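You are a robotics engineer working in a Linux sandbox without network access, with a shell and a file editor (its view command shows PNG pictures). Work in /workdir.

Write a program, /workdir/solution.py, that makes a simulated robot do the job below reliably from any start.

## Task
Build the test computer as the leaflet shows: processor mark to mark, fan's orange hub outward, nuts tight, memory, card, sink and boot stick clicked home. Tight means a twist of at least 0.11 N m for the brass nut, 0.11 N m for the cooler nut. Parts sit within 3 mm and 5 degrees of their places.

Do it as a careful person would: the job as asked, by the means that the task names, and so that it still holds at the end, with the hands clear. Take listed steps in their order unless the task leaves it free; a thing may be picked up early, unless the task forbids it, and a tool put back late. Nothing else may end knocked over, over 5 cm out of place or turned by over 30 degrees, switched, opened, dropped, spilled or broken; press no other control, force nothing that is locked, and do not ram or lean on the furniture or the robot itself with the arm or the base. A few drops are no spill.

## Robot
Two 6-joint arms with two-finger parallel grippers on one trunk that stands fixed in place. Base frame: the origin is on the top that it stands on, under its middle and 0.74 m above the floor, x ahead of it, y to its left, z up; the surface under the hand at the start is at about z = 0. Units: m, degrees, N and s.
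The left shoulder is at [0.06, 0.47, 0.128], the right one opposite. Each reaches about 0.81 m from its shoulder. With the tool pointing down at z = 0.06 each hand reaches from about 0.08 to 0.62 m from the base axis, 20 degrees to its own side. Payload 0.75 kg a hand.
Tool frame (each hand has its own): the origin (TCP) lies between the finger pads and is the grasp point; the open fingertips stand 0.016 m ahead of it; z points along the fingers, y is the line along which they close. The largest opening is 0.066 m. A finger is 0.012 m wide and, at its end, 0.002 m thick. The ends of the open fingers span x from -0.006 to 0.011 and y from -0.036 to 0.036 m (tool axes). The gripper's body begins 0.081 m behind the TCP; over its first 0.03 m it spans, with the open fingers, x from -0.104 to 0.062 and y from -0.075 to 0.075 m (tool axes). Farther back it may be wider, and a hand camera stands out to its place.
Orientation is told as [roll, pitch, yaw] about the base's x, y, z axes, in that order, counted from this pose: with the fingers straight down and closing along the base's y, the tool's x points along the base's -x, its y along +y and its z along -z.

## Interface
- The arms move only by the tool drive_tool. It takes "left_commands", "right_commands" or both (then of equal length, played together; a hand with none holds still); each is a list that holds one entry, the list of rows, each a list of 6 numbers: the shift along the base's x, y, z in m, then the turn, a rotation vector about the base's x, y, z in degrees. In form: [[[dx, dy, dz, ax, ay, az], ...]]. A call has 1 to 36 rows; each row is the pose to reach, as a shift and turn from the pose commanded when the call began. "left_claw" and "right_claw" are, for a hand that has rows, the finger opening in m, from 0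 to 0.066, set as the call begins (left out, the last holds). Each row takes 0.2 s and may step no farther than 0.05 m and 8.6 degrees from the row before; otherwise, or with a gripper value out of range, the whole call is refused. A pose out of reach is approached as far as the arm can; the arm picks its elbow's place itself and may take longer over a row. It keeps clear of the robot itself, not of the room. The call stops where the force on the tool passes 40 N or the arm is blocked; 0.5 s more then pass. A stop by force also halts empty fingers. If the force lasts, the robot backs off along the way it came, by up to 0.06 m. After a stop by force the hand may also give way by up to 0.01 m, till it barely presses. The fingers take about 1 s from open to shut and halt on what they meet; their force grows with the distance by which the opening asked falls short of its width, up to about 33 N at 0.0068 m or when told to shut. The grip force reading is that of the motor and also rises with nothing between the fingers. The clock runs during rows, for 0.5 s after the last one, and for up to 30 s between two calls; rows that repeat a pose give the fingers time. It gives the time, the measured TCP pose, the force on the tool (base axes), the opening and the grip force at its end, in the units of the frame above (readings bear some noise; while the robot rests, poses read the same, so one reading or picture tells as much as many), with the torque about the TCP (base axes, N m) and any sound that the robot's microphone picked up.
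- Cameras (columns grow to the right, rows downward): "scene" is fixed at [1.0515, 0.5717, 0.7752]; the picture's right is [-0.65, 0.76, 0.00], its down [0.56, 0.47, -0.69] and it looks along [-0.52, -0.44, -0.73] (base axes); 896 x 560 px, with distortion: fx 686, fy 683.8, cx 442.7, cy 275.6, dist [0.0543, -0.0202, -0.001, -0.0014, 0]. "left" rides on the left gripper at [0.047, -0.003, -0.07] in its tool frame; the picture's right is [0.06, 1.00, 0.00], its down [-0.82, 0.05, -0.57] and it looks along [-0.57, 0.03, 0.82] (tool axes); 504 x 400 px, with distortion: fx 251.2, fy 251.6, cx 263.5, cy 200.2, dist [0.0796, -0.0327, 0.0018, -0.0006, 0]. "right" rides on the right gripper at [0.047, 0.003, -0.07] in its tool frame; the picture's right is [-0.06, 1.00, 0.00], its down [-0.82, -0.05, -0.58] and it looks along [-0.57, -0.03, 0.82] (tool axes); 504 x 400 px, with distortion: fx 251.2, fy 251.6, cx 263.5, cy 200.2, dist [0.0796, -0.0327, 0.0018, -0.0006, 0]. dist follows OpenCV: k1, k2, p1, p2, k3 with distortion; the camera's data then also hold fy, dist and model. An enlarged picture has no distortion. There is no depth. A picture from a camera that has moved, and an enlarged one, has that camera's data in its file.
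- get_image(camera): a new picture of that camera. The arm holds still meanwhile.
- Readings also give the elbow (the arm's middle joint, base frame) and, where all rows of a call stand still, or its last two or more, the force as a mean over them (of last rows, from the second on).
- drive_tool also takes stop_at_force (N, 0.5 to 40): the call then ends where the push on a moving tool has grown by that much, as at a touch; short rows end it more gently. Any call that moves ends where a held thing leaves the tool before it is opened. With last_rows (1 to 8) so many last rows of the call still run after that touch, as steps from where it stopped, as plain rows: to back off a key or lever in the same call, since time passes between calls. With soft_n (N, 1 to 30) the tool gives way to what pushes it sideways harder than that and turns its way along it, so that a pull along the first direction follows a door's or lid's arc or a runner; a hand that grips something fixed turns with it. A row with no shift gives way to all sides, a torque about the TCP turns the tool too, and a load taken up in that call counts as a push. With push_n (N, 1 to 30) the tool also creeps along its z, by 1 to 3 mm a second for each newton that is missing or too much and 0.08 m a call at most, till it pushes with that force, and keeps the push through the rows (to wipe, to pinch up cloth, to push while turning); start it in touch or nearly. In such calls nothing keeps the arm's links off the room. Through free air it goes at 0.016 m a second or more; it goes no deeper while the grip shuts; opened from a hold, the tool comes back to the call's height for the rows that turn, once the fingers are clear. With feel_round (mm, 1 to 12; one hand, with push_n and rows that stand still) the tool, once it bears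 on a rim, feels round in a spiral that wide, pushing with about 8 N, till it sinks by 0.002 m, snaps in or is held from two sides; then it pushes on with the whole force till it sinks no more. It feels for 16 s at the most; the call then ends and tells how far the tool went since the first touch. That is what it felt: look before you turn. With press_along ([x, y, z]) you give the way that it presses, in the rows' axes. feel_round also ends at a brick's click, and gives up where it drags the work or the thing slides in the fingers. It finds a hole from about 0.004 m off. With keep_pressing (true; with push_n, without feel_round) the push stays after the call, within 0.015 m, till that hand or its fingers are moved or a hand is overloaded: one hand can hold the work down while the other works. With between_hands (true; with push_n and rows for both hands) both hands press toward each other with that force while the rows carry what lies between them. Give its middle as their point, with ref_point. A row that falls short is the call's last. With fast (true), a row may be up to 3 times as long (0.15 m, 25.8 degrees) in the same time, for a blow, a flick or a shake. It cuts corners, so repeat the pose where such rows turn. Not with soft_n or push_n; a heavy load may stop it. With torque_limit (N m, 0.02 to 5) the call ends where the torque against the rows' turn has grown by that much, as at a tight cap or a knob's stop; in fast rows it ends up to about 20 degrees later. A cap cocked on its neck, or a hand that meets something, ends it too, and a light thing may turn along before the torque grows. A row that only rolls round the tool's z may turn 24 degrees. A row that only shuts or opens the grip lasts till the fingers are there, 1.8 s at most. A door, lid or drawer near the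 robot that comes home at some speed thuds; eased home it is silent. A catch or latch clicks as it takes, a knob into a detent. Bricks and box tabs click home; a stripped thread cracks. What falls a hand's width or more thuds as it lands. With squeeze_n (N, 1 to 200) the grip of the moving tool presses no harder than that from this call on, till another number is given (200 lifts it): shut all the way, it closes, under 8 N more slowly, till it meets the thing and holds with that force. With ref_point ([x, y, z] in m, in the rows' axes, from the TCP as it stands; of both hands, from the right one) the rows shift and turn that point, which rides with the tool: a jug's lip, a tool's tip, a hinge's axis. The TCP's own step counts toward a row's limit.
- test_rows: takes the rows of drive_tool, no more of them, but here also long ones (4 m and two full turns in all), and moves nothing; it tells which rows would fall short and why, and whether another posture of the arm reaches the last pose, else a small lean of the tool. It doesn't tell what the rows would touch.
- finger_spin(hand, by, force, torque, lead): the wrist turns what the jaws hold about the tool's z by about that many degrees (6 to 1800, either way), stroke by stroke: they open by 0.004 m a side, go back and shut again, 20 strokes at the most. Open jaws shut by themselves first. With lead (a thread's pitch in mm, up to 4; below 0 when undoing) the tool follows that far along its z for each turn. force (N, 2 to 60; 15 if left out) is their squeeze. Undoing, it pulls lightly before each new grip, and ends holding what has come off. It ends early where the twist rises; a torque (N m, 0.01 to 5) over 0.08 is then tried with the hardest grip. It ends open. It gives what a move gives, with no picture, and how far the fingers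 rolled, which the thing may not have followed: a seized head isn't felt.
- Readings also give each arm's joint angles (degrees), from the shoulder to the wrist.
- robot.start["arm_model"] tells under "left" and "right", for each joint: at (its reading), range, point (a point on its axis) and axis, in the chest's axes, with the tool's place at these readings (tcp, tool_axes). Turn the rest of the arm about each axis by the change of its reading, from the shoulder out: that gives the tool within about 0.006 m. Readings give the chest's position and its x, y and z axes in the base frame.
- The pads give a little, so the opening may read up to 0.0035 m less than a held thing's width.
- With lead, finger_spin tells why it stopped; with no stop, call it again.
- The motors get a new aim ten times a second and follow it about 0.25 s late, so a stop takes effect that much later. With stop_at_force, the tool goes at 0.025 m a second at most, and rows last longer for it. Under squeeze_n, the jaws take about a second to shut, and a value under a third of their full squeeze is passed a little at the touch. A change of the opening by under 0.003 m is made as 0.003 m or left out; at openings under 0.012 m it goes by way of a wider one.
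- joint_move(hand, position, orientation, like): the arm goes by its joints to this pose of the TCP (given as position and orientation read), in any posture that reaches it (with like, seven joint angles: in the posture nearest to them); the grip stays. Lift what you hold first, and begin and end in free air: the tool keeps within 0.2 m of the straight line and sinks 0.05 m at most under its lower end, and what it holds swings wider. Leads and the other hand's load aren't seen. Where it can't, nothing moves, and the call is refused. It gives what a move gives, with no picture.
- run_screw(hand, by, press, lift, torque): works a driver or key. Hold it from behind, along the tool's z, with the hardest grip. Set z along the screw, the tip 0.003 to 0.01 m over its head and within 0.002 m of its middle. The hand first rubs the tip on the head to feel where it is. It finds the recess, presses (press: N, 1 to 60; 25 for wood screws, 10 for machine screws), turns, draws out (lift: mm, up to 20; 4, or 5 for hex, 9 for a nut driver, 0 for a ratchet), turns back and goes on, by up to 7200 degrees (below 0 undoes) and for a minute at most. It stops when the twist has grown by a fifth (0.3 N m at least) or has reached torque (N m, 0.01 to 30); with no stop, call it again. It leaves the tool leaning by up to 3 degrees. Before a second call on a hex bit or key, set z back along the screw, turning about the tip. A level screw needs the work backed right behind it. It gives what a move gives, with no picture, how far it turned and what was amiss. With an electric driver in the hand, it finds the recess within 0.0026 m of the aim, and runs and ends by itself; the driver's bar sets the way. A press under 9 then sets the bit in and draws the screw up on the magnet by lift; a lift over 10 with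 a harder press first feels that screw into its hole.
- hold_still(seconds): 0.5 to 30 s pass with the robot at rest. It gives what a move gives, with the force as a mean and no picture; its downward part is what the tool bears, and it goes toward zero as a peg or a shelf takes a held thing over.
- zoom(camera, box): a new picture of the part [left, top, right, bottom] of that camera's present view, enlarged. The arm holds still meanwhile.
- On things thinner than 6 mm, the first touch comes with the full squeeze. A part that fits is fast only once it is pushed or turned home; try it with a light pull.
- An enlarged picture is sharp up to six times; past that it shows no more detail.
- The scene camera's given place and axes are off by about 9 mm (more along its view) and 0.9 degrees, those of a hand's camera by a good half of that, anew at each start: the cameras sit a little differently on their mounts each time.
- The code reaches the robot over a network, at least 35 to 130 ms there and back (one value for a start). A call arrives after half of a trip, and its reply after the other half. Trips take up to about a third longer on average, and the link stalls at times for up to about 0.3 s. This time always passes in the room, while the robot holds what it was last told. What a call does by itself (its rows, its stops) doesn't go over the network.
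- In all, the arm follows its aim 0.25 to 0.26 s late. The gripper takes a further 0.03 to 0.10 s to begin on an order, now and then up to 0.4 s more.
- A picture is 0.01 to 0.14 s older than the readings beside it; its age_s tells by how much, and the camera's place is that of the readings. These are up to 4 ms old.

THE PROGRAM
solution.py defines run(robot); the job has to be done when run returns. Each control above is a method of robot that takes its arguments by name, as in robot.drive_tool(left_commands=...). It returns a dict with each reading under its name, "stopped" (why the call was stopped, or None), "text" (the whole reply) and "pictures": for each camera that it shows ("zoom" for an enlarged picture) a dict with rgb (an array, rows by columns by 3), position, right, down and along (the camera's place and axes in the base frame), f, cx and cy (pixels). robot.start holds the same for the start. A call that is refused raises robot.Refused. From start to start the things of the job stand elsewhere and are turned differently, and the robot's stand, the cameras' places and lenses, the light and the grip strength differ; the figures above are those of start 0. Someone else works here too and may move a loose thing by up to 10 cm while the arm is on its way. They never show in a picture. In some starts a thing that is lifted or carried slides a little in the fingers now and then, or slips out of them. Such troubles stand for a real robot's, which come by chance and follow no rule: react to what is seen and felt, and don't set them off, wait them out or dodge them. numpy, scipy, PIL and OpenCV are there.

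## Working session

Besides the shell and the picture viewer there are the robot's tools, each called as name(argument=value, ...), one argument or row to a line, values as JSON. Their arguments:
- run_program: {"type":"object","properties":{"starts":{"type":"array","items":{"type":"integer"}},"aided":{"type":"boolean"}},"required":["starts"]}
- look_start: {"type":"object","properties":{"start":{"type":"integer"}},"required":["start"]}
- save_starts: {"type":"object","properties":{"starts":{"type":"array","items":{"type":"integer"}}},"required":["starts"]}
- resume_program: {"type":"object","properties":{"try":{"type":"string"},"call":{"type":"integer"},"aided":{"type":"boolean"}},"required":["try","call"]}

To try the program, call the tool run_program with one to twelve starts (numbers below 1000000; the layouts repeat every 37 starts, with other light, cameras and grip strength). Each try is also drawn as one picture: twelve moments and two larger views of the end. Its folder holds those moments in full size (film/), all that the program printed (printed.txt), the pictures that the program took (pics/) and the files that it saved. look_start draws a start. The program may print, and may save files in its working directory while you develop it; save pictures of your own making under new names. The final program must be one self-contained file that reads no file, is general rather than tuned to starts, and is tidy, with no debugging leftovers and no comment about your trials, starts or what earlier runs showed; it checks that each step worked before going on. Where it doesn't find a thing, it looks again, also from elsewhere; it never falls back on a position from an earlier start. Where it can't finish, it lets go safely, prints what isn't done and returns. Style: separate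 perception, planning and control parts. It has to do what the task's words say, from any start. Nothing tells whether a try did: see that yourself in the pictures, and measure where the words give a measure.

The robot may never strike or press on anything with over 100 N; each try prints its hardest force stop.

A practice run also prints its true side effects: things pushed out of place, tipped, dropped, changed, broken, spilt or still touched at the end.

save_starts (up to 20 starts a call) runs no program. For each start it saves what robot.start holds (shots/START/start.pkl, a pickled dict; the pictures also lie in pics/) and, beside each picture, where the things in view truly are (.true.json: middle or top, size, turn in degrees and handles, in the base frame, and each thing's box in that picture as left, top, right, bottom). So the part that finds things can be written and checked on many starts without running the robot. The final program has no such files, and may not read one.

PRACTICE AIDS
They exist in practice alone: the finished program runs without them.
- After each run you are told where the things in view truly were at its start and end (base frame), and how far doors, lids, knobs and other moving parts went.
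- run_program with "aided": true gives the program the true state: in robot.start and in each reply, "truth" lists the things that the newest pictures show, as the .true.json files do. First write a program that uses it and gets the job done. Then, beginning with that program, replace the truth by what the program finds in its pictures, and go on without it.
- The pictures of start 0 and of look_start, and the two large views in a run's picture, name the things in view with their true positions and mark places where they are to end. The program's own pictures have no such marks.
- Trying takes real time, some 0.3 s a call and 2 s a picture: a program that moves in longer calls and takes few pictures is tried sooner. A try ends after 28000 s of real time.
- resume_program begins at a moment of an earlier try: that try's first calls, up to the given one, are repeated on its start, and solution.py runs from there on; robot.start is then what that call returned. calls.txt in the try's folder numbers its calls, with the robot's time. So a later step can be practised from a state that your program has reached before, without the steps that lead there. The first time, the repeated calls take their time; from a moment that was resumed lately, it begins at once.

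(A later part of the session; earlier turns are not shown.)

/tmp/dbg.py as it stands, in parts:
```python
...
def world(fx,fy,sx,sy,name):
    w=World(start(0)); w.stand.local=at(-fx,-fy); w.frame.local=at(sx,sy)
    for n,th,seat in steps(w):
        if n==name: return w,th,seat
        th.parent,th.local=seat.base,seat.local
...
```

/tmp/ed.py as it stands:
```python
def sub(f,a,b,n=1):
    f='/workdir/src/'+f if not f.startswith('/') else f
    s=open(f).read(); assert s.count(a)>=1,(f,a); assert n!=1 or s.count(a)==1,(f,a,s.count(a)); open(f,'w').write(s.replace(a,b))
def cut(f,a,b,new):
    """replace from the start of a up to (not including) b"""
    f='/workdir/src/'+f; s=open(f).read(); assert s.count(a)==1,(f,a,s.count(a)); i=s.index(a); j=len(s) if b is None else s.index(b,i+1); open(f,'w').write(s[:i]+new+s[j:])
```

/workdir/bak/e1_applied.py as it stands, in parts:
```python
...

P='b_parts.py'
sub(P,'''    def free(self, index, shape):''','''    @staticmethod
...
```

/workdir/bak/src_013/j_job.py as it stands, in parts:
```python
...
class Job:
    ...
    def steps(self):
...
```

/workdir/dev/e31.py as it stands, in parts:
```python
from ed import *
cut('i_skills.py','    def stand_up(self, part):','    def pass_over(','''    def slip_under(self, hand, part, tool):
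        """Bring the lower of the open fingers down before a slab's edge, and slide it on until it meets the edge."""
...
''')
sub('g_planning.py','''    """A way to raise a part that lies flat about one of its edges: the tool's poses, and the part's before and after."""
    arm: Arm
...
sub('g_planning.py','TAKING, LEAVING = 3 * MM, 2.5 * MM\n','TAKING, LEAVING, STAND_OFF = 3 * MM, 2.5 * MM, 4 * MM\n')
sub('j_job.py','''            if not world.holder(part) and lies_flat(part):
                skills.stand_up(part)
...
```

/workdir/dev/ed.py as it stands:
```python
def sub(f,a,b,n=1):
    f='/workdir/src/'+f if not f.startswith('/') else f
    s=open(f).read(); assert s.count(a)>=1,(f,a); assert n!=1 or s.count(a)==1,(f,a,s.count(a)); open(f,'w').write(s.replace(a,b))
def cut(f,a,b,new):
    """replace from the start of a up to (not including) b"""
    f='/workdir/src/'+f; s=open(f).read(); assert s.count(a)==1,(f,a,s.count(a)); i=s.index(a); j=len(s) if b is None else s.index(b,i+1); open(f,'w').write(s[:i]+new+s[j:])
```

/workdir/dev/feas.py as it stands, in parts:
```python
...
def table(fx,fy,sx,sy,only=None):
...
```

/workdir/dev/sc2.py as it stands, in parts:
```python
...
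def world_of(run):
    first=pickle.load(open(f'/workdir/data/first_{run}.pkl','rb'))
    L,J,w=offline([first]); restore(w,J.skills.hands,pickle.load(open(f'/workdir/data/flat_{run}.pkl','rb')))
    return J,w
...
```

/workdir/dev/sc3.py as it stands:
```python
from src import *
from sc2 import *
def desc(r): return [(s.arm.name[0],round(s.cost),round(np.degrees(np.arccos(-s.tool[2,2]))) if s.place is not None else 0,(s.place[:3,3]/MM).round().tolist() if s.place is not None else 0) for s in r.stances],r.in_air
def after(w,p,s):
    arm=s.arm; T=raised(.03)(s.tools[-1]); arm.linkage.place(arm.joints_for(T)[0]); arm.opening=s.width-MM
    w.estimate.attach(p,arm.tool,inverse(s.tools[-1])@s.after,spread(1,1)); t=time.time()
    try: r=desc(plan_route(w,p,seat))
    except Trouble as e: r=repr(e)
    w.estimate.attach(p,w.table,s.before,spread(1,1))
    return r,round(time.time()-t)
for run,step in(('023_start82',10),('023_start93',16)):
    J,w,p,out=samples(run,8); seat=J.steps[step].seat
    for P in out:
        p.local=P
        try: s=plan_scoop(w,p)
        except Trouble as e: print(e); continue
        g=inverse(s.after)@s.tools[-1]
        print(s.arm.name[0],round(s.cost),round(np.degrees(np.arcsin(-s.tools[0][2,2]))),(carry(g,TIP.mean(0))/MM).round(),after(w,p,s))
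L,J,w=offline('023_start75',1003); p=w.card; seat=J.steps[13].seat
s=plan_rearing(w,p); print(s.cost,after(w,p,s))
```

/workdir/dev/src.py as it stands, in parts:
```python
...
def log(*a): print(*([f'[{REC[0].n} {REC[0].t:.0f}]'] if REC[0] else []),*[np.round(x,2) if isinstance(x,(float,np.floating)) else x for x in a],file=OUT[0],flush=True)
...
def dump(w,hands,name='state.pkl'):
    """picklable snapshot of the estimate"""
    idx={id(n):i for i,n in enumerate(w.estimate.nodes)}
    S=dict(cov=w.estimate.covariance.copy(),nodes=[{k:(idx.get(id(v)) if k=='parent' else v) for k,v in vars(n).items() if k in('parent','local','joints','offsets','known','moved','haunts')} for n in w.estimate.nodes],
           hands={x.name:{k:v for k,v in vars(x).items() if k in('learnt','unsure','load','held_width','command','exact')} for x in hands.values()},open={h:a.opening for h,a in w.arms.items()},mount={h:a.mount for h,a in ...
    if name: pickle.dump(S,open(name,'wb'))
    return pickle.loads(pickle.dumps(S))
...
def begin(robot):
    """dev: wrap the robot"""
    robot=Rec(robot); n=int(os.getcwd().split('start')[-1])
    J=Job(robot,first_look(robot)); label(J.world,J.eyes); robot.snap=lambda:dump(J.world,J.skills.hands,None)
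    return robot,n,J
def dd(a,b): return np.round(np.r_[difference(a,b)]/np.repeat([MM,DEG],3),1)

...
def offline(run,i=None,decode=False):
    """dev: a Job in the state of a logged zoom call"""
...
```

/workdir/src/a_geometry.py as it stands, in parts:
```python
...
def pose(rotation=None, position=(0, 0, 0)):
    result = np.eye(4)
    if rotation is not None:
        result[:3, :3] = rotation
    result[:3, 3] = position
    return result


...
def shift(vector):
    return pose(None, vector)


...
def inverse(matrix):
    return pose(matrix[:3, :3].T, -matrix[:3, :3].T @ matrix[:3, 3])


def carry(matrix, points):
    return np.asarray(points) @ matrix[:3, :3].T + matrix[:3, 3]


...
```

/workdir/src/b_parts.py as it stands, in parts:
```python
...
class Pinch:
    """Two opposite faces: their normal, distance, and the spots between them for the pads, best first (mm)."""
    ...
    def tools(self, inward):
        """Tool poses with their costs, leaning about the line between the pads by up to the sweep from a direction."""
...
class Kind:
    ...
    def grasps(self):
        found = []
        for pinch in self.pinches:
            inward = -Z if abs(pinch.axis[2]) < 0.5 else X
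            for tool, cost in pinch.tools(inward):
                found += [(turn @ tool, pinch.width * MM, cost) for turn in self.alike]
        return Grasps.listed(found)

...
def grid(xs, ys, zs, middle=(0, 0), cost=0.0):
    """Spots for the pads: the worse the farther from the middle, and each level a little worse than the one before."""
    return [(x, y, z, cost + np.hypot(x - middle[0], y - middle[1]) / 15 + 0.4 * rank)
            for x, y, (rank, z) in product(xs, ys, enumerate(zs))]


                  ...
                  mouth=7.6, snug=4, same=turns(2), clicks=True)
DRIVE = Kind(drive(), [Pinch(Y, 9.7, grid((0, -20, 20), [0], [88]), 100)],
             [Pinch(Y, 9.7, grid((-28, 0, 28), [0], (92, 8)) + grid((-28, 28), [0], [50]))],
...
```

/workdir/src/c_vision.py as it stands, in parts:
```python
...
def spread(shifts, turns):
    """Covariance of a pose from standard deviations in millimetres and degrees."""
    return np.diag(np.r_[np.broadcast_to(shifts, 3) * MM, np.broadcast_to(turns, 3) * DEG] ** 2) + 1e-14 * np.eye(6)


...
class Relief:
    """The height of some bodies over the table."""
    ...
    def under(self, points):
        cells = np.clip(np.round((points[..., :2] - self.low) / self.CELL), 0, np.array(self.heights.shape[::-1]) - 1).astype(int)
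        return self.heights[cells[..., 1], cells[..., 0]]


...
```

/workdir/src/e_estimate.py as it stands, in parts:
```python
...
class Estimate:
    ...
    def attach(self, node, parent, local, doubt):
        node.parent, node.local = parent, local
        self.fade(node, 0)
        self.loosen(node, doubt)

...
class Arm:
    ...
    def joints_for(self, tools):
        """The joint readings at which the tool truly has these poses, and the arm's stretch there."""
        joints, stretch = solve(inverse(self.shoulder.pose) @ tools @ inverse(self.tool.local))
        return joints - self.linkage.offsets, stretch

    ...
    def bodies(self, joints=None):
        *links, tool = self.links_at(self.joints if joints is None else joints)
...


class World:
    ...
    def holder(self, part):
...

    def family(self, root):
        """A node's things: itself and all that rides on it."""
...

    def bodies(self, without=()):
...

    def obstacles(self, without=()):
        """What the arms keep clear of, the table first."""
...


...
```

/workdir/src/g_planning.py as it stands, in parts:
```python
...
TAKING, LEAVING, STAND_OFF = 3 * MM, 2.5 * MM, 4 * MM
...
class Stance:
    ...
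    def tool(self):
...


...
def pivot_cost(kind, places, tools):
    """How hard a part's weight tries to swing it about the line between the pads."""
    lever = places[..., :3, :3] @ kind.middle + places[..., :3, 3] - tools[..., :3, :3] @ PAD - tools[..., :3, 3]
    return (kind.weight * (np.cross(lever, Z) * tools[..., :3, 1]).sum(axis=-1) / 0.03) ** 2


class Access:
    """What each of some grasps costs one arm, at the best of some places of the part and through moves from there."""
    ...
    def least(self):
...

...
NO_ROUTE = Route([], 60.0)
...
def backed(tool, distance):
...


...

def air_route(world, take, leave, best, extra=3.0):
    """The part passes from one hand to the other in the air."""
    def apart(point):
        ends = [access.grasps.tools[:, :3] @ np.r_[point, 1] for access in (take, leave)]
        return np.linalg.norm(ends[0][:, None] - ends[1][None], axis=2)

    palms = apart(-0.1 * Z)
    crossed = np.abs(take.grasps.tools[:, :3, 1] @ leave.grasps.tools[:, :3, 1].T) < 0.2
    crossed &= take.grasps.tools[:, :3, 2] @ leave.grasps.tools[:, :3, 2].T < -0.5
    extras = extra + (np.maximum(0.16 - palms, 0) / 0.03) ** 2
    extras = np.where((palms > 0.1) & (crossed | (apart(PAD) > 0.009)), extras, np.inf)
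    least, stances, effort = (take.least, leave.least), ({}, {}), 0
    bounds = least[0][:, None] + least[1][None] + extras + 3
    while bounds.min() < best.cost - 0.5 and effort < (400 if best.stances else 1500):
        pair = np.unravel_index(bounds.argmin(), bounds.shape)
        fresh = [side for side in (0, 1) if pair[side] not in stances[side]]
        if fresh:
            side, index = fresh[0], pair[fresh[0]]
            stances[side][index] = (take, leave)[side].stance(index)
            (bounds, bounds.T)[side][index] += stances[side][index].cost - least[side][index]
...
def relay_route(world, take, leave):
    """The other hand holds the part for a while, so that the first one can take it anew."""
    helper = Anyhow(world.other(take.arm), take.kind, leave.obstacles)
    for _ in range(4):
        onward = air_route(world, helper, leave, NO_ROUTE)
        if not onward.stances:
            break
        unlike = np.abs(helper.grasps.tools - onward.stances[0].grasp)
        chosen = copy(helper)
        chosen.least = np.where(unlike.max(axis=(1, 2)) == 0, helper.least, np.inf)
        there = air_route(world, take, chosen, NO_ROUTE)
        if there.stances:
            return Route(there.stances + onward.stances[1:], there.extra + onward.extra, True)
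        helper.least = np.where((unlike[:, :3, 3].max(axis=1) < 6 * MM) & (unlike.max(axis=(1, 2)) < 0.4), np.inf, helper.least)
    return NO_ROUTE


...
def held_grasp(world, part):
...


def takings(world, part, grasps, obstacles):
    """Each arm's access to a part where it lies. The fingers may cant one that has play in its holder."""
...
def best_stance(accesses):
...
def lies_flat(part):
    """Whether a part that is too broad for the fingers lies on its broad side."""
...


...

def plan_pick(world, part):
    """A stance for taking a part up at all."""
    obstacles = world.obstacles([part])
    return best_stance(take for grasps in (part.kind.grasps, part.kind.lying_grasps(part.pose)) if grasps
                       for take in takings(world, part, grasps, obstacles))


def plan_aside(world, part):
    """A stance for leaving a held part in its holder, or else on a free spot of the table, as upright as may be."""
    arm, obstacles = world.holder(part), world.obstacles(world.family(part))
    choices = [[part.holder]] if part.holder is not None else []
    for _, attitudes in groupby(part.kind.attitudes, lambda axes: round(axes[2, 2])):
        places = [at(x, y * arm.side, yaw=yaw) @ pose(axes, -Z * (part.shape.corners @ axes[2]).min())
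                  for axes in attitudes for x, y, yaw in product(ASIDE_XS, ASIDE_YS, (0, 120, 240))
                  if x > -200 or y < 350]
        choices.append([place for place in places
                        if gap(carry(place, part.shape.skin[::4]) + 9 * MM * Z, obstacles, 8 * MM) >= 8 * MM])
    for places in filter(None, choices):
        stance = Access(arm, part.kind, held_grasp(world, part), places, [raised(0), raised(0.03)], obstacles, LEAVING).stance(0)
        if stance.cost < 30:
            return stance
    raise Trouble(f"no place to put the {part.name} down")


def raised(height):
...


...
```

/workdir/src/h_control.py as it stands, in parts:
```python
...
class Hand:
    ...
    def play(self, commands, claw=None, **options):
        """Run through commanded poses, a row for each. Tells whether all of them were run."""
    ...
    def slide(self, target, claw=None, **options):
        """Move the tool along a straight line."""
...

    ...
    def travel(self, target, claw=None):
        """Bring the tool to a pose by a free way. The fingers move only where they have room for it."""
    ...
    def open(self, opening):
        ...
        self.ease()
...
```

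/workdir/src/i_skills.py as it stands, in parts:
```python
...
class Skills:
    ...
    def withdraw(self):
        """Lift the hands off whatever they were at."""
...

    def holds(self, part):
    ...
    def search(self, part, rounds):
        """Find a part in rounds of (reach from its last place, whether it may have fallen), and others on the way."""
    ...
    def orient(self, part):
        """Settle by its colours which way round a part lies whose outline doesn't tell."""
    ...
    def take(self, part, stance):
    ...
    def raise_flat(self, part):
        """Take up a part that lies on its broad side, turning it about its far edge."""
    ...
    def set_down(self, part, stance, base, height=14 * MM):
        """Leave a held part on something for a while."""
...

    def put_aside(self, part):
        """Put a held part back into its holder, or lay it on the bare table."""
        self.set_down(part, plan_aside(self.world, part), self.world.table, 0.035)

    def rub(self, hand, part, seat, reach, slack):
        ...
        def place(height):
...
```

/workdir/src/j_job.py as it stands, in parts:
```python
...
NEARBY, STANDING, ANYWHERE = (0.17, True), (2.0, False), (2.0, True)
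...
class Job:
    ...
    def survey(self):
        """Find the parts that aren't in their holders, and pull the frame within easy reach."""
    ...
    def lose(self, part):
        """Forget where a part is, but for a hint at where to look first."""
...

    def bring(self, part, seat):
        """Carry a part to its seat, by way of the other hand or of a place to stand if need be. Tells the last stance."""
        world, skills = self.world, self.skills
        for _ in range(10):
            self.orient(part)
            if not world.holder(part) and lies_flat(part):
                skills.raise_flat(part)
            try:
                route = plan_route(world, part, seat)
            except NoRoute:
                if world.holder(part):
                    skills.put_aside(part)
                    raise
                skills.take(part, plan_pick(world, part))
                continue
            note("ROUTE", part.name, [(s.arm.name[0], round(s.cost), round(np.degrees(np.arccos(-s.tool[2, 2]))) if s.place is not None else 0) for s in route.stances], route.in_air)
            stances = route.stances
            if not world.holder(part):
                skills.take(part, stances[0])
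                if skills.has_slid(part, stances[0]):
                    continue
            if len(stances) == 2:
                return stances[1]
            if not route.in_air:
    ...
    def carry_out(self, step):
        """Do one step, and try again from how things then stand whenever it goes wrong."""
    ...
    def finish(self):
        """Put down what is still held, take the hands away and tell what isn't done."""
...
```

```bash
cd /workdir; cat > dev/e32.py <<'E'
from ed import *
sub('g_planning.py','''    """How hard a part's weight tries to swing it about the line between the pads."""
    lever = places[..., :3, :3] @ kind.middle + places[..., :3, 3] - tools[..., :3, :3] @ PAD - tools[..., :3, 3]
    return (kind.weight * (np.cross(lever, Z) * tools[..., :3, 1]).sum(axis=-1) / 0.03) ** 2
''','''    """How hard a part's weight tries to swing it about the line between the pads, or to prise them apart."""
    lever = places[..., :3, :3] @ kind.middle + places[..., :3, 3] - tools[..., :3, :3] @ PAD - tools[..., :3, 3]
    torque = kind.weight * np.cross(lever, Z)
    return ((torque * tools[..., :3, 1]).sum(axis=-1) / 0.03) ** 2 + (np.linalg.norm(torque, axis=-1) / 0.17) ** 6
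''')
cut('g_planning.py','def air_route(','    least, stances, effort = (take.least','''def passing_costs(giving, taking):
    """For each pair of two hands' grasps, roughly how awkward it is to hold a part with both."""
    def apart(point):
        ends = [grasps.tools[:, :3] @ np.r_[point, 1] for grasps in (giving, taking)]
        return np.linalg.norm(ends[0][:, None] - ends[1][None], axis=2)

    palms = apart(-0.1 * Z)
    crossed = np.abs(giving.tools[:, :3, 1] @ taking.tools[:, :3, 1].T) < 0.2
    crossed &= giving.tools[:, :3, 2] @ taking.tools[:, :3, 2].T < -0.5
    return np.where((palms > 0.1) & (crossed | (apart(PAD) > 0.009)), (np.maximum(0.16 - palms, 0) / 0.03) ** 2, np.inf)


def air_route(world, take, leave, best, extra=3.0):
    """The part passes from one hand to the other in the air."""
    extras = extra + passing_costs(take.grasps, leave.grasps)
''')
sub('g_planning.py','''    for _ in range(4):
        onward = air_route(world, helper, leave, NO_ROUTE)''','''    helper.least = helper.least + ((take.least - take.least.min())[:, None] + passing_costs(take.grasps, helper.grasps)).min(axis=0)
    for _ in range(8):
        onward = air_route(world, helper, leave, NO_ROUTE)''')
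sub('b_parts.py','[Pinch(Y, 9.7, grid((0, -20, 20), [0], [88]), 100)],','[Pinch(Y, 9.7, grid((0, -20, 20), [0], [88]) + grid((-24, 24), [0], (50, 16), cost=1), 100)],')
E
./py dev/e32.py; sed -i 's/samples(run,8)/samples(run,16)/; s/for run,step in((.023_start82.,10),/for run,step in(/; s/(.023_start93.,16))/("023_start93",16),)/; s/,(s.place\[:3,3\]\/MM).round().tolist() if s.place is not None else 0)/)/; s/round(time.time()-t)/round(time.time()-t,1)/' dev/sc3.py; ./py dev/sc3.py 2>&1 | sed 's/\.0\b//g' | cut -c1-230
```

```text
l 13 39 [-25.  -0.  13.] (([('l', 0, 51), ('l', 2, 86), ('r', 1, 86), ('r', 0, 0), ('r', 1, 62), ('l', 2, 62), ('l', 3, 23)], True), 0.2)
l 4 29 [21. -0. 50.] (([('l', 0, 61), ('l', 2, 88), ('r', 2, 88), ('r', 1, 0), ('r', 1, 53), ('l', 1, 52), ('l', 3, 23)], True), 0.2)
l 5 28 [-21.   0.  88.] (([('l', 0, 62), ('l', 2, 88), ('r', 2, 88), ('r', 0, 0), ('r', 1, 62), ('l', 2, 62), ('l', 3, 23)], True), 0.1)
l 8 35 [-21.  -0.  50.] (([('l', 0, 55), ('l', 2, 87), ('r', 2, 87), ('r', 0, 0), ('r', 1, 62), ('l', 2, 62), ('l', 3, 23)], True), 0.1)
l 7 39 [21.  0. 30.] (([('l', 0, 51), ('l', 2, 88), ('r', 2, 88), ('r', 1, 0), ('r', 1, 53), ('l', 1, 52), ('l', 3, 23)], True), 0.6)
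l 5 28 [-21.  -0.  70.] (([('l', 0, 62), ('l', 2, 88), ('r', 2, 88), ('r', 0, 0), ('r', 1, 62), ('l', 2, 62), ('l', 3, 23)], True), 0.1)
l 3 26 [-21.   0.  70.] (([('l', 0, 64), ('l', 2, 88), ('r', 2, 88), ('r', 0, 0), ('r', 1, 62), ('l', 2, 62), ('l', 3, 23)], True), 0.1)
l 6 30 [21. -0. 70.] (([('l', 0, 60), ('l', 2, 88), ('r', 2, 88), ('r', 1, 0), ('r', 1, 53), ('l', 1, 52), ('l', 3, 23)], True), 0.2)
l 6 25 [-21.   0.  30.] (([('l', 0, 65), ('l', 2, 87), ('r', 2, 87), ('r', 0, 0), ('r', 1, 62), ('l', 2, 62), ('l', 3, 23)], True), 0.1)
l 5 33 [-23.  -0.  30.] (([('l', 0, 57), ('l', 2, 88), ('r', 2, 88), ('r', 0, 0), ('r', 1, 62), ('l', 2, 62), ('l', 3, 23)], True), 0.1)
l 9 39 [21. -0. 70.] (([('l', 0, 51), ('l', 2, 88), ('r', 2, 88), ('r', 1, 0), ('r', 1, 53), ('l', 1, 52), ('l', 3, 23)], True), 0.2)
l 5 32 [21.  0. 50.] (([('l', 0, 58), ('l', 2, 89), ('r', 2, 89), ('r', 1, 0), ('r', 1, 53), ('l', 1, 52), ('l', 3, 23)], True), 0.2)
l 5 32 [-21.   0.  50.] (([('l', 0, 58), ('l', 2, 87), ('r', 2, 87), ('r', 0, 0), ('r', 1, 62), ('l', 2, 62), ('l', 3, 23)], True), 0.1)
l 4 28 [-21.  -0.  30.] (([('l', 0, 62), ('l', 2, 87), ('r', 2, 87), ('r', 0, 0), ('r', 1, 62), ('l', 2, 62), ('l', 3, 23)], True), 0.1)
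l 2 28 [ 0. -0. 86.] (([('l', 0, 62), ('l', 1, 56), ('r', 1, 56), ('r', 1, 0), ('r', 1, 64), ('l', 1, 64), ('l', 3, 30)], True), 0.2)
l 8 35 [21. -0. 70.] (([('l', 0, 55), ('l', 2, 88), ('r', 2, 88), ('r', 1, 0), ('r', 1, 53), ('l', 1, 52), ('l', 3, 23)], True), 0.2)
4.229439202908191 (([('r', 0, 8), ('r', 6, 60), ('l', 2, 14), ('l', 6, 15)], True), 0.8)
```

```bash
cd /workdir; cat > dev/sc4.py <<'E'
from src import *
L,J,w=offline('023_start93',360); p=w.sink; p.known=True
pickle.dump(dump(w,J.skills.hands,None),open(f'/workdir/data/flat_sink93.pkl','wb')); pickle.dump(L[0],open(f'/workdir/data/first_sink93.pkl','wb'))
print(dd(at(),p.pose))
for o in [None]+[q for q in w.parts if q.parent is w.table and q is not p and np.linalg.norm(q.middle-p.middle)<.15]:
    ob=w.obstacles([p,o])
    try:
        s=best_stance(takings(w,p,p.kind.grasps,ob)); print(o and o.name,round(s.cost,1),s.tool[:3,2],s.tool[:3,1])
    except Trouble as e: print(o and o.name,e)
E
./py dev/sc4.py; sed -n '/^class Thing/,/^class Arm/p' src/e_estimate.py | head -50; sed -n '/^class World/,/def bodies/p' src/e_estimate.py
```

```text
[-63.9 279.9   3.9   0.1   0.4  85.7]
None no room for the hand
contact frame no room for the hand
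tower cooler no room for the hand
fan 1.0 [ 0.01  0.26 -0.97] [ 1.   -0.07 -0.01]
memory stick no room for the hand
slim drive 1.8 [-0.01 -0.   -1.  ] [ 1.   -0.07 -0.01]
slim drive no room for the hand
class Thing(Node):
    def __init__(self, name, shape, parent, local, kind=None):
        super().__init__(parent, local)
        self.name, self.shape, self.kind = name, shape, kind
        self.known, self.moved, self.holder, self.haunts = True, False, None, []

    @property
    def body(self):
        return self.shape, self.pose

    @property
    def middle(self):
        return carry(self.pose, (self.shape.low + self.shape.high) / 2)


class Estimate:
    """A Kalman filter over the errors of a tree of nodes."""

    def __init__(self):
        self.nodes, self.covariance = [], np.zeros((0, 0))

    def add(self, node, doubt):
        node.errors = slice(len(self.covariance), len(self.covariance) + 6)
        self.nodes.append(node)
        self.covariance = np.pad(self.covariance, (0, 6))
        self.loosen(node, doubt)
        return node

    def loosen(self, node, doubt):
        self.covariance[node.errors, node.errors] += doubt

    def fade(self, node, share):
        self.covariance[node.errors] *= share
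        self.covariance[:, node.errors] *= share

    def attach(self, node, parent, local, doubt):
        node.parent, node.local = parent, local
        self.fade(node, 0)
        self.loosen(node, doubt)

    def rows(self, node, reference, centre):
        rows = np.zeros((6, len(self.covariance)))
        for sign, end in ((1, node), (-1, reference)):
            for link in end.lineage():
                rows[:, link.errors] += sign * link.effect(centre)
        return rows

    def doubt(self, node, reference, centre):
        """The covariance of one node's pose as seen from another."""
        rows = self.rows(node, reference, centre)
class World:
    """The arms, the scene camera and the kit. The trays' place on the table is the frame of reference."""
    RESTING = spread((0.5, 0.5, 0.15), (0.4, 0.4, 0.7))

    def __init__(self, start):
        self.estimate = estimate = Estimate()
        self.table = estimate.add(Thing("trays", trays(), None, at()), spread(0, 0))
        self.stand = estimate.add(Node(self.table, at(-470)), spread((70, 70, 3), (0.2, 0.2, 2)))
        self.scene = estimate.add(Node(self.stand, camera_pose(start["pictures"]["scene"])), spread(9, 0.7))
        self.arms = {name: Arm(name, estimate, self.stand, start) for name in SIDES}
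        self.things = [self.table]
        self.leaflet = self._add("leaflet", leaflet(), at())
        self.frame = self._add("frame", frame(), at(), doubt=spread((1, 1, 0.1), (0.05, 0.05, 0.4)))
        self.board = self._part("main board", BOARD, at(67, -320, 19.6))
        self.brass_nuts = [self._part("brass nut", BRASS_NUT) for _ in range(3)]
        self.cooler_nuts = [self._part("cooler nut", COOLER_NUT) for _ in range(2)]
        self.coin = self._part("coin cell", COIN, at(147, 412, 4))
        self.sink = self._part("chipset sink", SINK)
        self.processor = self._part("processor", PROCESSOR, at(83, 235, 12))
        self.contact_frame = self._part("contact frame", CONTACT_FRAME, at(7, 240, 12))
        self.cooler = self._part("tower cooler", COOLER, at(-90, 375, 4))
        self.fan = self._part("fan", FAN, at(-90, 235, 4))
        self.memory = [self._part("memory stick", MEMORY, at(45, y, 4) @ pose(rot(X * -1.85 * DEG))) for y in (380, 418)]
        self.card = self._part("video card", CARD, at(-113, -340, 4))
        self.boot_stick = self._part("boot stick", BOOT_STICK, at(90, 348, 4))
        self.drives = [self._part("slim drive", DRIVE, at(10, y, 4)) for y in (300, 340)]

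    def _add(self, name, shape, place, kind=None, doubt=RESTING):
        self.things.append(self.estimate.add(Thing(name, shape, self.table, place, kind), doubt))
        return self.things[-1]

    def _part(self, name, kind, holder=None):
        """A part that is first looked for in its holder on a tray, if it has one."""
        part = self._add(name, kind.shape, at(60, 320) if holder is None else holder, kind)
        if holder is not None:
            part.holder, part.haunts = holder, [holder]
        part.known = holder is not None
        return part

    @property
    def parts(self):
        return [thing for thing in self.things if thing.kind]

    @property
    def unknown(self):
        return sorted((part for part in self.parts if not part.known), key=lambda part: -part.kind.size)

    def other(self, arm):
        return next(each for each in self.arms.values() if each is not arm)

    def holder(self, part):
        return next((arm for arm in self.arms.values() if part.parent is arm.tool), None)

    def family(self, root):
        """A node's things: itself and all that rides on it."""
        return [thing for thing in self.things if thing.known and root in thing.lineage()]

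    def bodies(self, without=()):
```

```bash
cd /workdir; cat > dev/e33.py <<'E'
from ed import *
sub('g_planning.py','''def plan_aside(world, part):
    """A stance for leaving a held part in its holder, or else on a free spot of the table, as upright as may be."""
    arm, obstacles = world.holder(part), world.obstacles(world.family(part))
    choices = [[part.holder]] if part.holder is not None else []
''','''def blocker_of(world, part):
    """A loose part that has to be moved before the fingers can get at another one, or None."""
    loose = [each for each in world.parts if each.known and each.parent is world.table and each.kind.stands and each is not part]
    for other in [None] + sorted(loose, key=lambda each: np.linalg.norm(each.middle - part.middle))[:5]:
        with suppress(Trouble):
            plan_pick(world, part, other)
            return other
    return None


def plan_aside(world, part, shunned=None):
    """A stance for leaving a held part in its holder, or else on a free spot of the table, as upright as may be
    and away from a part that is shunned."""
    arm, obstacles = world.holder(part), world.obstacles(world.family(part))
    choices = [[part.holder]] if part.holder is not None else []
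''')
sub('g_planning.py','''    for places in filter(None, choices):
        stance = Access(arm, part.kind, held_grasp(world, part), places, [raised(0), raised(0.03)], obstacles, LEAVING).stance(0)
''','''    if shunned:
        choices = [[place for place in places if np.linalg.norm(place[:3, 3] - shunned.middle) > 0.17] for places in choices]
    for places in filter(None, choices):
        stance = Access(arm, part.kind, held_grasp(world, part), places, [raised(0), raised(0.03)], obstacles, LEAVING).stance(0)
''')
sub('g_planning.py','''def plan_pick(world, part):
    """A stance for taking a part up at all."""
    obstacles = world.obstacles([part])
''','''def plan_pick(world, part, ignored=None):
    """A stance for taking a part up at all."""
    obstacles = world.obstacles([part, ignored])
''')
sub('i_skills.py','''    def put_aside(self, part):
        """Put a held part back into its holder, or lay it on the bare table."""
        self.set_down(part, plan_aside(self.world, part), self.world.table, 0.035)
''','''    def put_aside(self, part, shunned=None):
        """Put a held part back into its holder, or lay it on the bare table."""
        self.set_down(part, plan_aside(self.world, part, shunned), self.world.table, 0.035)
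''')
sub('j_job.py','''                skills.take(part, plan_pick(world, part))
                continue
''','''                blocker = blocker_of(world, part)
                if blocker:
                    self.clear_away(blocker, part)
                else:
                    skills.take(part, plan_pick(world, part))
                continue
''')
sub('j_job.py','''    def bring(self, part, seat):''','''    def clear_away(self, blocker, part):
        """Move something that keeps the hand from a part."""
        skills = self.skills
        try:
            skills.take(blocker, plan_pick(self.world, blocker))
            skills.put_aside(blocker, part)
        except Trouble:
            skills.withdraw()
            if skills.holds(blocker):
                skills.put_aside(blocker)
            else:
                self.lose(blocker)
                skills.search(blocker, [NEARBY, ANYWHERE])
            raise

    def bring(self, part, seat):''')
E
./py dev/e33.py; cat >> dev/src.py <<'E'

def drop_flat(J,part,xy,rng):
    """dev: lay a slab down nearly flat near a spot and let it go"""
    w,S=J.world,J.skills
    if not w.holder(part): S.take(part,plan_pick(w,part))
    arm=w.holder(part); hand=S.hands[arm]; ob=w.obstacles([part]); relief=Relief(w.bodies([part]),BENCH_LOW,BENCH_HIGH); places=[]
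    for yaw,tip in product(np.arange(0,360,20)+rng.uniform(0,20),(55,-55)):
        R=rot(Z*yaw*DEG)@rot(X*tip*DEG); P=pose(R,np.r_[np.array(xy)*MM,0]-R@part.kind.middle); pts=carry(P,part.shape.skin)
        places.append(shift(Z*((relief.under(pts)-pts[:,2]).max()+6*MM))@P)
    st=Access(arm,part.kind,held_grasp(w,part),places,[raised(0)],ob,.02).stance(0)
    hand.travel(st.tool); log('DROP',part.name,round(st.cost),dd(at(),part.pose))
    hand.held_width=None; hand.load=0; hand.play([hand.command],0.05); hand.slide(backed(hand.tool,.05)); hand.slide(raised(.05)(hand.tool))
    J.lose(part)
def scoop_test(J,part,xy,rng,step=None):
    import traceback
    try:
        log('===== scoop',part.name); drop_flat(J,part,xy,rng)
        if step is not None: return J.carry_out(J.steps[step])
        for k in range(3):
            try:
                J.skills.search(part,[NEARBY,ANYWHERE])
                if lies_flat(part): J.orient(part); J.skills.raise_flat(part)
                else: J.skills.take(part,plan_pick(J.world,part))
                J.skills.put_aside(part); return
            except Trouble as e:
                log('TROUBLE',repr(e)); J.skills.withdraw()
                if J.skills.holds(part) or 'no room' in str(e): return
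                J.lose(part)
    except Exception: log('FAILED',traceback.format_exc()[-700:])
E
cat > solution.py <<'E'
import sys; sys.path.insert(0,'/workdir/dev')
from src import *
import src
def run(robot):
    robot,n,J=begin(robot); robot.cap=520; src.ATTEMPTS=3
    say=sys.stdout; sys.stdout=OUT[0]; rng=np.random.default_rng(n); w=J.world
    try:
        J.survey()
        if n%37 in (1,19):
            for i in (0,13 if n%37==1 else 4):
                log('=====',i); J.carry_out(J.steps[i])
        else:
            scoop_test(J,w.fan,(rng.uniform(-110,-60),rng.uniform(150,200)),rng)
            scoop_test(J,w.drives[0],(rng.uniform(-60,-20),rng.uniform(160,200)),rng,16)
        J.finish()
    except TimeUp: log('TIME UP')
    except Exception: log('FAILED',__import__('traceback').format_exc()[-900:])
    finally: sys.stdout=say
E
cat > dev/sc5.py <<'E'
from src import *
from sc2 import *
J,w=world_of('sink93'); t=time.time(); b=blocker_of(w,w.sink); print(b.name,time.time()-t)
s=plan_pick(w,b); arm=s.arm; arm.linkage.place(arm.joints_for(raised(.03)(s.tool))[0]); arm.opening=s.width-MM
w.estimate.attach(b,arm.tool,inverse(s.grasp),spread(1,1)); s=plan_aside(w,b,w.sink); print(s.cost,dd(at(),s.place),time.time()-t)
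E
./py dev/sc5.py
```

```text
fan 0.7458541393280029
0.4572868084125671 [-175.  500.    0.    0.    0.  -30.] 1.1410562992095947
```

```bash
cd /workdir; grep -n "def clear_away\|def blocker_of\|def raise_flat\|def plan_scoop\|def drop_flat" src/*.py dev/src.py; head -5 solution.py; ls runs | tail -2
```

```text
src/g_planning.py:527:def plan_scoop(world, part):
src/g_planning.py:564:def blocker_of(world, part):
src/i_skills.py:244:    def raise_flat(self, part):
src/j_job.py:111:    def clear_away(self, blocker, part):
dev/src.py:153:def drop_flat(J,part,xy,rng):
import sys; sys.path.insert(0,'/workdir/dev')
from src import *
import src
def run(robot):
    robot,n,J=begin(robot); robot.cap=520; src.ATTEMPTS=3
023_start91
023_start93
```

run_program(
  starts=[112,130,109,146],
)

```text
start 112: the program ran to its end; ended at 291 s after 160 calls; force stops 0; side effects: none; picture: runs/024_start112/film.png
truly, at the start (base frame, m): test frame middle [0.45, -0.06, 0.074], turned 90.0 degrees; main board middle [0.517, -0.38, 0.035], turned 90.0 degrees; coin cell middle [0.597, 0.352, 0.014], turned 90.0 degrees; test processor middle [0.533, 0.175, 0.014], turned 90.0 degrees; contact frame middle [0.457, 0.18, 0.015], turned 90.0 degrees; tower cooler middle [0.36, 0.315, 0.058], turned 90.0 degrees; cooler fan middle [0.192, 0.219, 0.04], turned -104.0 degrees; slim drive middle [0.46, 0.24, 0.054], turned 90.0 degrees; slim drive middle [0.46, 0.28, 0.054], turned 90.0 degrees; brass nut middle [0.598, 0.232, 0.011], turned -9.0 degrees; brass nut middle [0.595, 0.199, 0.011], turned 90.0 degrees; chipset sink middle [0.593, 0.311, 0.013], turned -4.0 degrees; cooler nut middle [0.595, 0.273, 0.011], turned 90.0 degrees; cooler nut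 middle [0.493, 0.394, 0.007], turned -4.0 degrees; memory stick middle [0.495, 0.321, 0.024], turned 90.0 degrees; memory stick middle [0.495, 0.359, 0.024], turned 90.0 degrees
truly, at the end (base frame, m): test frame middle [0.415, -0.044, 0.074], turned 91.0 degrees; main board middle [0.415, -0.085, 0.041], turned 91.0 degrees; coin cell middle [0.597, 0.352, 0.014], turned 90.0 degrees; test processor middle [0.533, 0.175, 0.014], turned 90.0 degrees; contact frame middle [0.457, 0.18, 0.015], turned 90.0 degrees; tower cooler middle [0.36, 0.315, 0.058], turned 90.0 degrees; cooler fan middle [0.192, 0.219, 0.04], turned -104.0 degrees; slim drive middle [0.46, 0.24, 0.054], turned 90.0 degrees; slim drive middle [0.46, 0.28, 0.054], turned 90.0 degrees; brass nut middle [0.598, 0.232, 0.011], turned -9.0 degrees; brass nut middle [0.595, 0.199, 0.011], turned 90.0 degrees; chipset sink middle [0.593, 0.311, 0.013], turned -4.0 degrees; cooler nut middle [0.595, 0.273, 0.011], turned 90.0 degrees; cooler nut middle [0.493, 0.394, 0.007], turned -4.0 degrees; memory stick middle [0.495, 0.321, 0.024], turned 90.0 degrees; memory stick middle [0.495, 0.359, 0.024], turned 90.0 degrees

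start 130: the program ran to its end; ended at 345 s after 175 calls; force stops 0; side effects: none; picture: runs/024_start130/film.png
truly, at the start (base frame, m): test frame middle [0.45, -0.06, 0.074], turned 90.0 degrees; main board middle [0.517, -0.38, 0.035], turned 90.0 degrees; coin cell middle [0.597, 0.352, 0.014], turned 90.0 degrees; test processor middle [0.533, 0.175, 0.014], turned 90.0 degrees; contact frame middle [0.457, 0.18, 0.015], turned 90.0 degrees; tower cooler middle [0.36, 0.315, 0.058], turned 90.0 degrees; cooler fan middle [0.36, 0.175, 0.044], turned 90.0 degrees; slim drive middle [0.46, 0.24, 0.054], turned 90.0 degrees; slim drive middle [0.46, 0.28, 0.054], turned 90.0 degrees; brass nut middle [0.595, 0.162, 0.011], turned 90.0 degrees; brass nut middle [0.595, 0.199, 0.011], turned 90.0 degrees; chipset sink middle [0.386, 0.22, 0.013], turned -5.0 degrees; cooler nut middle [0.605, 0.23, 0.011], turned 105.0 degrees; cooler nut middle [0.601, 0.275, 0.011], turned 119.0 degrees; memory stick middle [0.495, 0.321, 0.024], turned 90.0 degrees; memory stick middle [0.495, 0.359, 0.024], turned 90.0 degrees
truly, at the end (base frame, m): test frame middle [0.418, -0.042, 0.074], turned 91.0 degrees; main board middle [0.419, -0.084, 0.041], turned 91.0 degrees; coin cell middle [0.597, 0.352, 0.014], turned 90.0 degrees; test processor middle [0.533, 0.175, 0.014], turned 90.0 degrees; contact frame middle [0.457, 0.18, 0.015], turned 90.0 degrees; tower cooler middle [0.36, 0.315, 0.058], turned 90.0 degrees; cooler fan middle [0.278, 0.44, 0.04], turned 60.0 degrees; slim drive middle [0.46, 0.24, 0.054], turned 90.0 degrees; slim drive middle [0.46, 0.28, 0.054], turned 90.0 degrees; brass nut middle [0.595, 0.162,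 0.011], turned 90.0 degrees; brass nut middle [0.595, 0.199, 0.011], turned 90.0 degrees; chipset sink middle [0.497, -0.038, 0.036], turned -89.0 degrees; cooler nut middle [0.605, 0.23, 0.011], turned 105.0 degrees; cooler nut middle [0.601, 0.275, 0.011], turned 119.0 degrees; memory stick middle [0.495, 0.321, 0.024], turned 90.0 degrees; memory stick middle [0.495, 0.359, 0.024], turned 90.0 degrees

start 109: the program ran to its end; ended at 366 s after 188 calls; force stops 0; side effects: none; picture: runs/024_start109/film.png
truly, at the start (base frame, m): test frame middle [0.45, -0.06, 0.074], turned 90.0 degrees; main board middle [0.517, -0.38, 0.035], turned 90.0 degrees; coin cell middle [0.597, 0.352, 0.014], turned 90.0 degrees; test processor middle [0.533, 0.175, 0.014], turned 90.0 degrees; contact frame middle [0.457, 0.18, 0.015], turned 90.0 degrees; tower cooler middle [0.36, 0.315, 0.058], turned 90.0 degrees; cooler fan middle [0.36, 0.175, 0.044], turned 90.0 degrees; slim drive middle [0.46, 0.24, 0.054], turned 90.0 degrees; slim drive middle [0.46, 0.28, 0.054], turned 90.0 degrees; brass nut middle [0.595, 0.162, 0.011], turned 90.0 degrees; brass nut middle [0.595, 0.199, 0.011], turned 90.0 degrees; chipset sink middle [0.54, 0.24, 0.013], turned 90.0 degrees; cooler nut middle [0.595, 0.273, 0.011], turned 90.0 degrees; cooler nut middle [0.595, 0.31, 0.011], turned 90.0 degrees; memory stick middle [0.495, 0.321, 0.024], turned 90.0 degrees; memory stick middle [0.495, 0.359, 0.024], turned 90.0 degrees
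truly, at the end (base frame, m): test frame middle [0.416, -0.044, 0.074], turned 90.0 degrees; main board middle [0.517, -0.38, 0.035], turned 90.0 degrees; coin cell middle [0.597, 0.352, 0.014], turned 90.0 degrees; test processor middle [0.533, 0.175, 0.014], turned 90.0 degrees; contact frame middle [0.457, 0.18, 0.015], turned 90.0 degrees; tower cooler middle [0.36, 0.315, 0.058], turned 90.0 degrees; cooler fan middle [0.374, 0.135, 0.026], turned 90.0 degrees; slim drive middle [0.47, 0.071, 0.066], turned 90.0 degrees; slim drive middle [0.46, 0.28, 0.054], turned 90.0 degrees; brass nut middle [0.595, 0.162, 0.011], turned 90.0 degrees; brass nut middle [0.595, 0.199, 0.011], turned 90.0 degrees; chipset sink middle [0.54, 0.24, 0.013], turned 90.0 degrees; cooler nut middle [0.595, 0.273, 0.011], turned 90.0 degrees; cooler nut middle [0.595, 0.31, 0.011], turned 90.0 degrees; memory stick middle [0.495, 0.321, 0.024], turned 90.0 degrees; memory stick middle [0.495, 0.359, 0.024], turned 90.0 degrees

start 146: the program ran to its end; ended at 392 s after 188 calls; force stops 0; side effects: none; picture: runs/024_start146/film.png
truly, at the start (base frame, m): test frame middle [0.45, -0.06, 0.074], turned 90.0 degrees; main board middle [0.517, -0.38, 0.035], turned 90.0 degrees; coin cell middle [0.597, 0.352, 0.014], turned 90.0 degrees; test processor middle [0.533, 0.175, 0.014], turned 90.0 degrees; contact frame middle [0.457, 0.18, 0.015], turned 90.0 degrees; tower cooler middle [0.36, 0.315, 0.058], turned 90.0 degrees; cooler fan middle [0.36, 0.175, 0.044], turned 90.0 degrees; slim drive middle [0.46, 0.24, 0.054], turned 90.0 degrees; slim drive middle [0.46, 0.28, 0.054], turned 90.0 degrees; brass nut middle [0.595, 0.162,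 0.011], turned 90.0 degrees; brass nut middle [0.595, 0.199, 0.011], turned 90.0 degrees; chipset sink middle [0.54, 0.24, 0.013], turned 90.0 degrees; cooler nut middle [0.595, 0.273, 0.011], turned 90.0 degrees; cooler nut middle [0.595, 0.31, 0.011], turned 90.0 degrees; memory stick middle [0.495, 0.321, 0.024], turned 90.0 degrees; memory stick middle [0.495, 0.359, 0.024], turned 90.0 degrees
truly, at the end (base frame, m): test frame middle [0.416, -0.044, 0.074], turned 90.0 degrees; main board middle [0.517, -0.38, 0.035], turned 90.0 degrees; coin cell middle [0.597, 0.352, 0.014], turned 90.0 degrees; test processor middle [0.533, 0.175, 0.014], turned 90.0 degrees; contact frame middle [0.456, 0.171, 0.012], turned 94.0 degrees; tower cooler middle [0.36, 0.315, 0.058], turned 90.0 degrees; cooler fan middle [0.374, 0.114, 0.025], turned -85.0 degrees; slim drive middle [0.47, 0.072, 0.066], turned -90.0 degrees; slim drive middle [0.459, 0.28, 0.054], turned 90.0 degrees; brass nut middle [0.595, 0.162, 0.011], turned 90.0 degrees; brass nut middle [0.595, 0.199, 0.011], turned 90.0 degrees; chipset sink middle [0.54, 0.24, 0.013], turned 90.0 degrees; cooler nut middle [0.595, 0.273, 0.011], turned 90.0 degrees; cooler nut middle [0.595, 0.31, 0.011], turned 90.0 degrees; memory stick middle [0.495, 0.321, 0.024], turned 90.0 degrees; memory stick middle [0.495, 0.359, 0.024], turned 90.0 degrees
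```

```bash
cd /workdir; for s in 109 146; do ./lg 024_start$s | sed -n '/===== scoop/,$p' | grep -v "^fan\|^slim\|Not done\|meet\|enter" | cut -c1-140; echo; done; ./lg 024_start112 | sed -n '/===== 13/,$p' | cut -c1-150
```

```text
[52 63] ===== scoop fan
[61 77] grip fan 24.2 25.0 33.3
[63 78] taken [ 0.1 0.8 -4.6] 24.2 [ 1.5 -0.3 1.5 0.2 0.6 0. ]
[64 83] DROP fan 6 [-113.6 178.3 29.9 -48.9 31.1 -60.3]
[75 108] locate fan 13 0.9 1.38 3 [-91.9 232.3 26.2 89.6 20.4 20.8]
[76 108] twins fan scene [ 80.07 -80.07] 366
[78 144] twins fan left [-161.09 161.09] 244
[78 144] SWING left 18.24 [ -91.8 232.4 26.4 -25.6 113.9 -111.2] [-122.6 172.8 21.1 -38.6 25.5 -60.1] [-0.63 -0.29 -0.72] [-0.63 -0.29 -0.72
[86 153] before edge [-5.58 -3.7 -4.67] [11.68 -4.25 4.39]
[87 153] under [-8.4 -5.19 -4.68] [13.98 -4.96 5.59]
[88 154] under [-7.48 -5.29 -4.57] [13.09 -4.16 5.29]
[89 156] swung [-0. -0.82 0.22] [ 0.6 0.99 -4.3 ] 66.0
[90 157] grip fan 0.0 25.12 24.2
[92 159] TROUBLE Missing('the fingers missed the fan')
[101 180] locate fan 13 0.9 1.43 3 [-93.3 231.7 26.2 89.9 19.4 19.8]
[102 180] twins fan scene [ 80.07 -80.07] 368
[104 215] twins fan left [-156.95 156.95] 240
[104 215] TROUBLE Trouble('no room to raise the fan')
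[105 217] ===== scoop slim drive
[112 224] grip slim drive 8.6 9.7 33.0
[114 226] taken [-1. 0.5 -3.9] 8.6 [ 1.5 0. -0.1 -0.2 1. -0.6]
[115 230] DROP slim drive 6 [-83.8 160.8 50.7 -50.7 27. -52. ]
[126 253] locate slim drive 12 0.73 1.1 3 [-83.2 163.3 50.9 -85.5 37.5 -51.1]
[126 253] SWING left 2.13 [-83.2 163.3 50.9 -85.5 37.5 -51.1] [-89.9 158.7 50.3 -61. 23.1 -55.5] [-0.7 -0.55 -0.46] [-0.7 -0.55 -0.46]
[132 292] before edge [ 0.69 0.26 -0.71] [11.66 -4.39 -1.91]
[133 293] under [0.65 0.34 0.35] [11.56 -4.39 -2.01]
[134 294] swung [ 1.31 -0.67 -1.47] [10.56 -4.39 -2.61] 66.0
[135 295] grip slim drive 8.6 9.76 33.4
[137 296] raised [ 0.09 0.19 -5.1 ] 8.6 [ 1.6 -0.2 1.6 0.3 2.2 0.6]
[137 296] ROUTE slim drive [('l', 0, 62), ('l', 1, 51), ('r', 1, 51), ('r', 1, 0), ('r', 1, 60), ('l', 1, 60), ('l', 3, 22)] True
[149 312] grip slim drive 8.6 9.7 32.8
[153 316] passed [ 0.7 0.2 1.3 -0.1 -0.5 0.2]
[153 316] ROUTE slim drive [('r', 0, 50), ('r', 1, 60), ('l', 1, 60), ('l', 3, 22)] True
[163 331] grip slim drive 8.6 9.7 33.0
[167 334] passed [-1.4 -0.4 0.1 0.2 -0.7 0.2]
[187 359] REVIEW slim drive [T, T] True 0.0 0.15 [ 0.4 1.1 0.1 0.1 -0. -0.2]

[54 68] ===== scoop fan
[61 82] grip fan 24.0 25.0 32.9
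[63 83] taken [-0.51 0.2 -3.6 ] 24.0 [ 0.2 0.7 -0.7 -0.5 0. -0. ]
[64 88] DROP fan 6 [-66.9 135.9 28.7 -55.2 -3.9 7.7]
[75 114] locate fan 13 0.88 1.16 3 [-81.6 213.1 23.9 89.7 6.2 6.3]
[76 114] twins fan scene [ 431.93 -431.93] 515
[76 114] TROUBLE Trouble('no room to raise the fan')
[77 146] ===== scoop slim drive
[85 156] grip slim drive 8.6 9.7 33.7
[87 157] taken [ 0.01 -1. -4.1 ] 8.6 [ 1.7 -1.1 0.3 0.5 1. -0.3]
[88 162] DROP slim drive 6 [-81. 174.7 46.6 -50.2 27.5 -52.3]
[99 186] locate slim drive 13 0.76 1.25 3 [-90.6 220.9 40.4 -97. 39.8 -63.9]
[99 186] SWING left 16.94 [-90.6 220.9 40.4 -97. 39.8 -63.9] [-100.3 215.7 40. -51.1 6.3 -67.4] [-0.51 -0.55 -0.66] [-0.51 -0.55 -0.66]
[109 228] before edge [ -8.52 -1.01 -20.75] [17.47 -1.48 28.47]
[110 229] under [-10.27 -2.13 -20.25] [19.76 -0.75 30.27]
[111 230] under [ -8.17 -0.72 -19.87] [19.98 -2.05 31.57]
[112 232] swung [ 7.82 1.77 10.35] [ 7.94 -3.2 -1.31] 65.9
[113 234] grip slim drive 0.0 9.76 23.6
[115 236] TROUBLE Missing('the fingers missed the slim drive') 
[126 262] locate slim drive 13 0.78 1.21 3 [-107.7 243. 26.4 41.1 83.6 55.7]
[126 262] SWING left 9.83 [-107.7 243. 26.4 41.1 83.6 55.7] [-81.1 278.2 83.8 69.9 104. 24.7] [ 0.81 -0.18 -0.55] [ 0.81 -0.18 -0.55]
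[133 308] before edge [ 0.88 1.03 -0.68] [-0.77 -2.31 0.9 ]
[134 309] under [-1.58 2.57 -0.38] [-4.63 2.54 4.61]
[135 310] swung [ 1.67 -4.72 3.05] [ 2.17 -5.47 -4.4 ] 65.9
[136 312] grip slim drive 8.6 9.76 33.1
[138 313] raised [-0.5 -0.81 -4.7 ] 8.6 [-5.9 0.5 1.9 0.4 7.9 -0. ]
[138 313] ROUTE slim drive [('l', 0, 55), ('l', 1, 56), ('r', 1, 56), ('r', 0, 0), ('r', 1, 60), ('l', 2, 60), ('l', 3, 23)] True
[148 332] grip slim drive 8.6 9.7 33.2
[153 336] passed [ 4.2 -0.7 -8.1 0.4 4. -0.6]
[153 336] ROUTE slim drive [('r', 0, 57), ('r', 1, 62), ('l', 2, 62), ('l', 3, 23)] True
[164 356] grip slim drive 8.6 9.7 32.5
[168 360] passed [-0.1 -0.4 -0.3 0.3 0.8 -0.1]
[187 385] REVIEW slim drive [T, T] True 0.0 0.74 [-1.3 0.3 0.3 0.1 0.8 0.2]

[97 188] ===== 13
[97 188] SWING right 4.17 [-114. -331. 48.6 136.1 1.3 -116. ] [-116.8 -212.4 89.3 73.9 -61.5 -61.5] [ 0.11 0.61 -0.79] [ 0.13 -0.03 -0.99]
[108 216] swung [-1.12 1.62 1.51] [-1.82 -4.29 -5.3 ] 1.9
[109 216] grip video card 1.9 1.6 32.9
[111 218] raised [-1.71 -2.4 -7.4 ] 1.9 [ 12.9 12. -15.4 -4.7 9.3 4.6]
[111 218] ROUTE video card [('r', 0, 7), ('r', 3, 62), ('l', 3, 14), ('l', 6, 15)] True
[118 237] meet 0.74 49.9 [ 7.66 -7.74 3.91] [8.04 8.46 0.8 ]
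[121 240] meet 0.36 49.9 [ 1.29 -1.51 0.2 ] [8.04 8.46 0.8 ]
[122 241] grip video card 30.4 30.8 32.8
[126 245] passed [ 1.8 -1. -0.2 0.8 1.4 0. ]
[136 265] enter 0 0.95
[156 282] TEXT heard: snap
Not done: brass nut on the board, brass nut on the board, coin cell, chipset sink, processor, contact frame, tower cooler, cooler nut, cooler nut, fan
```

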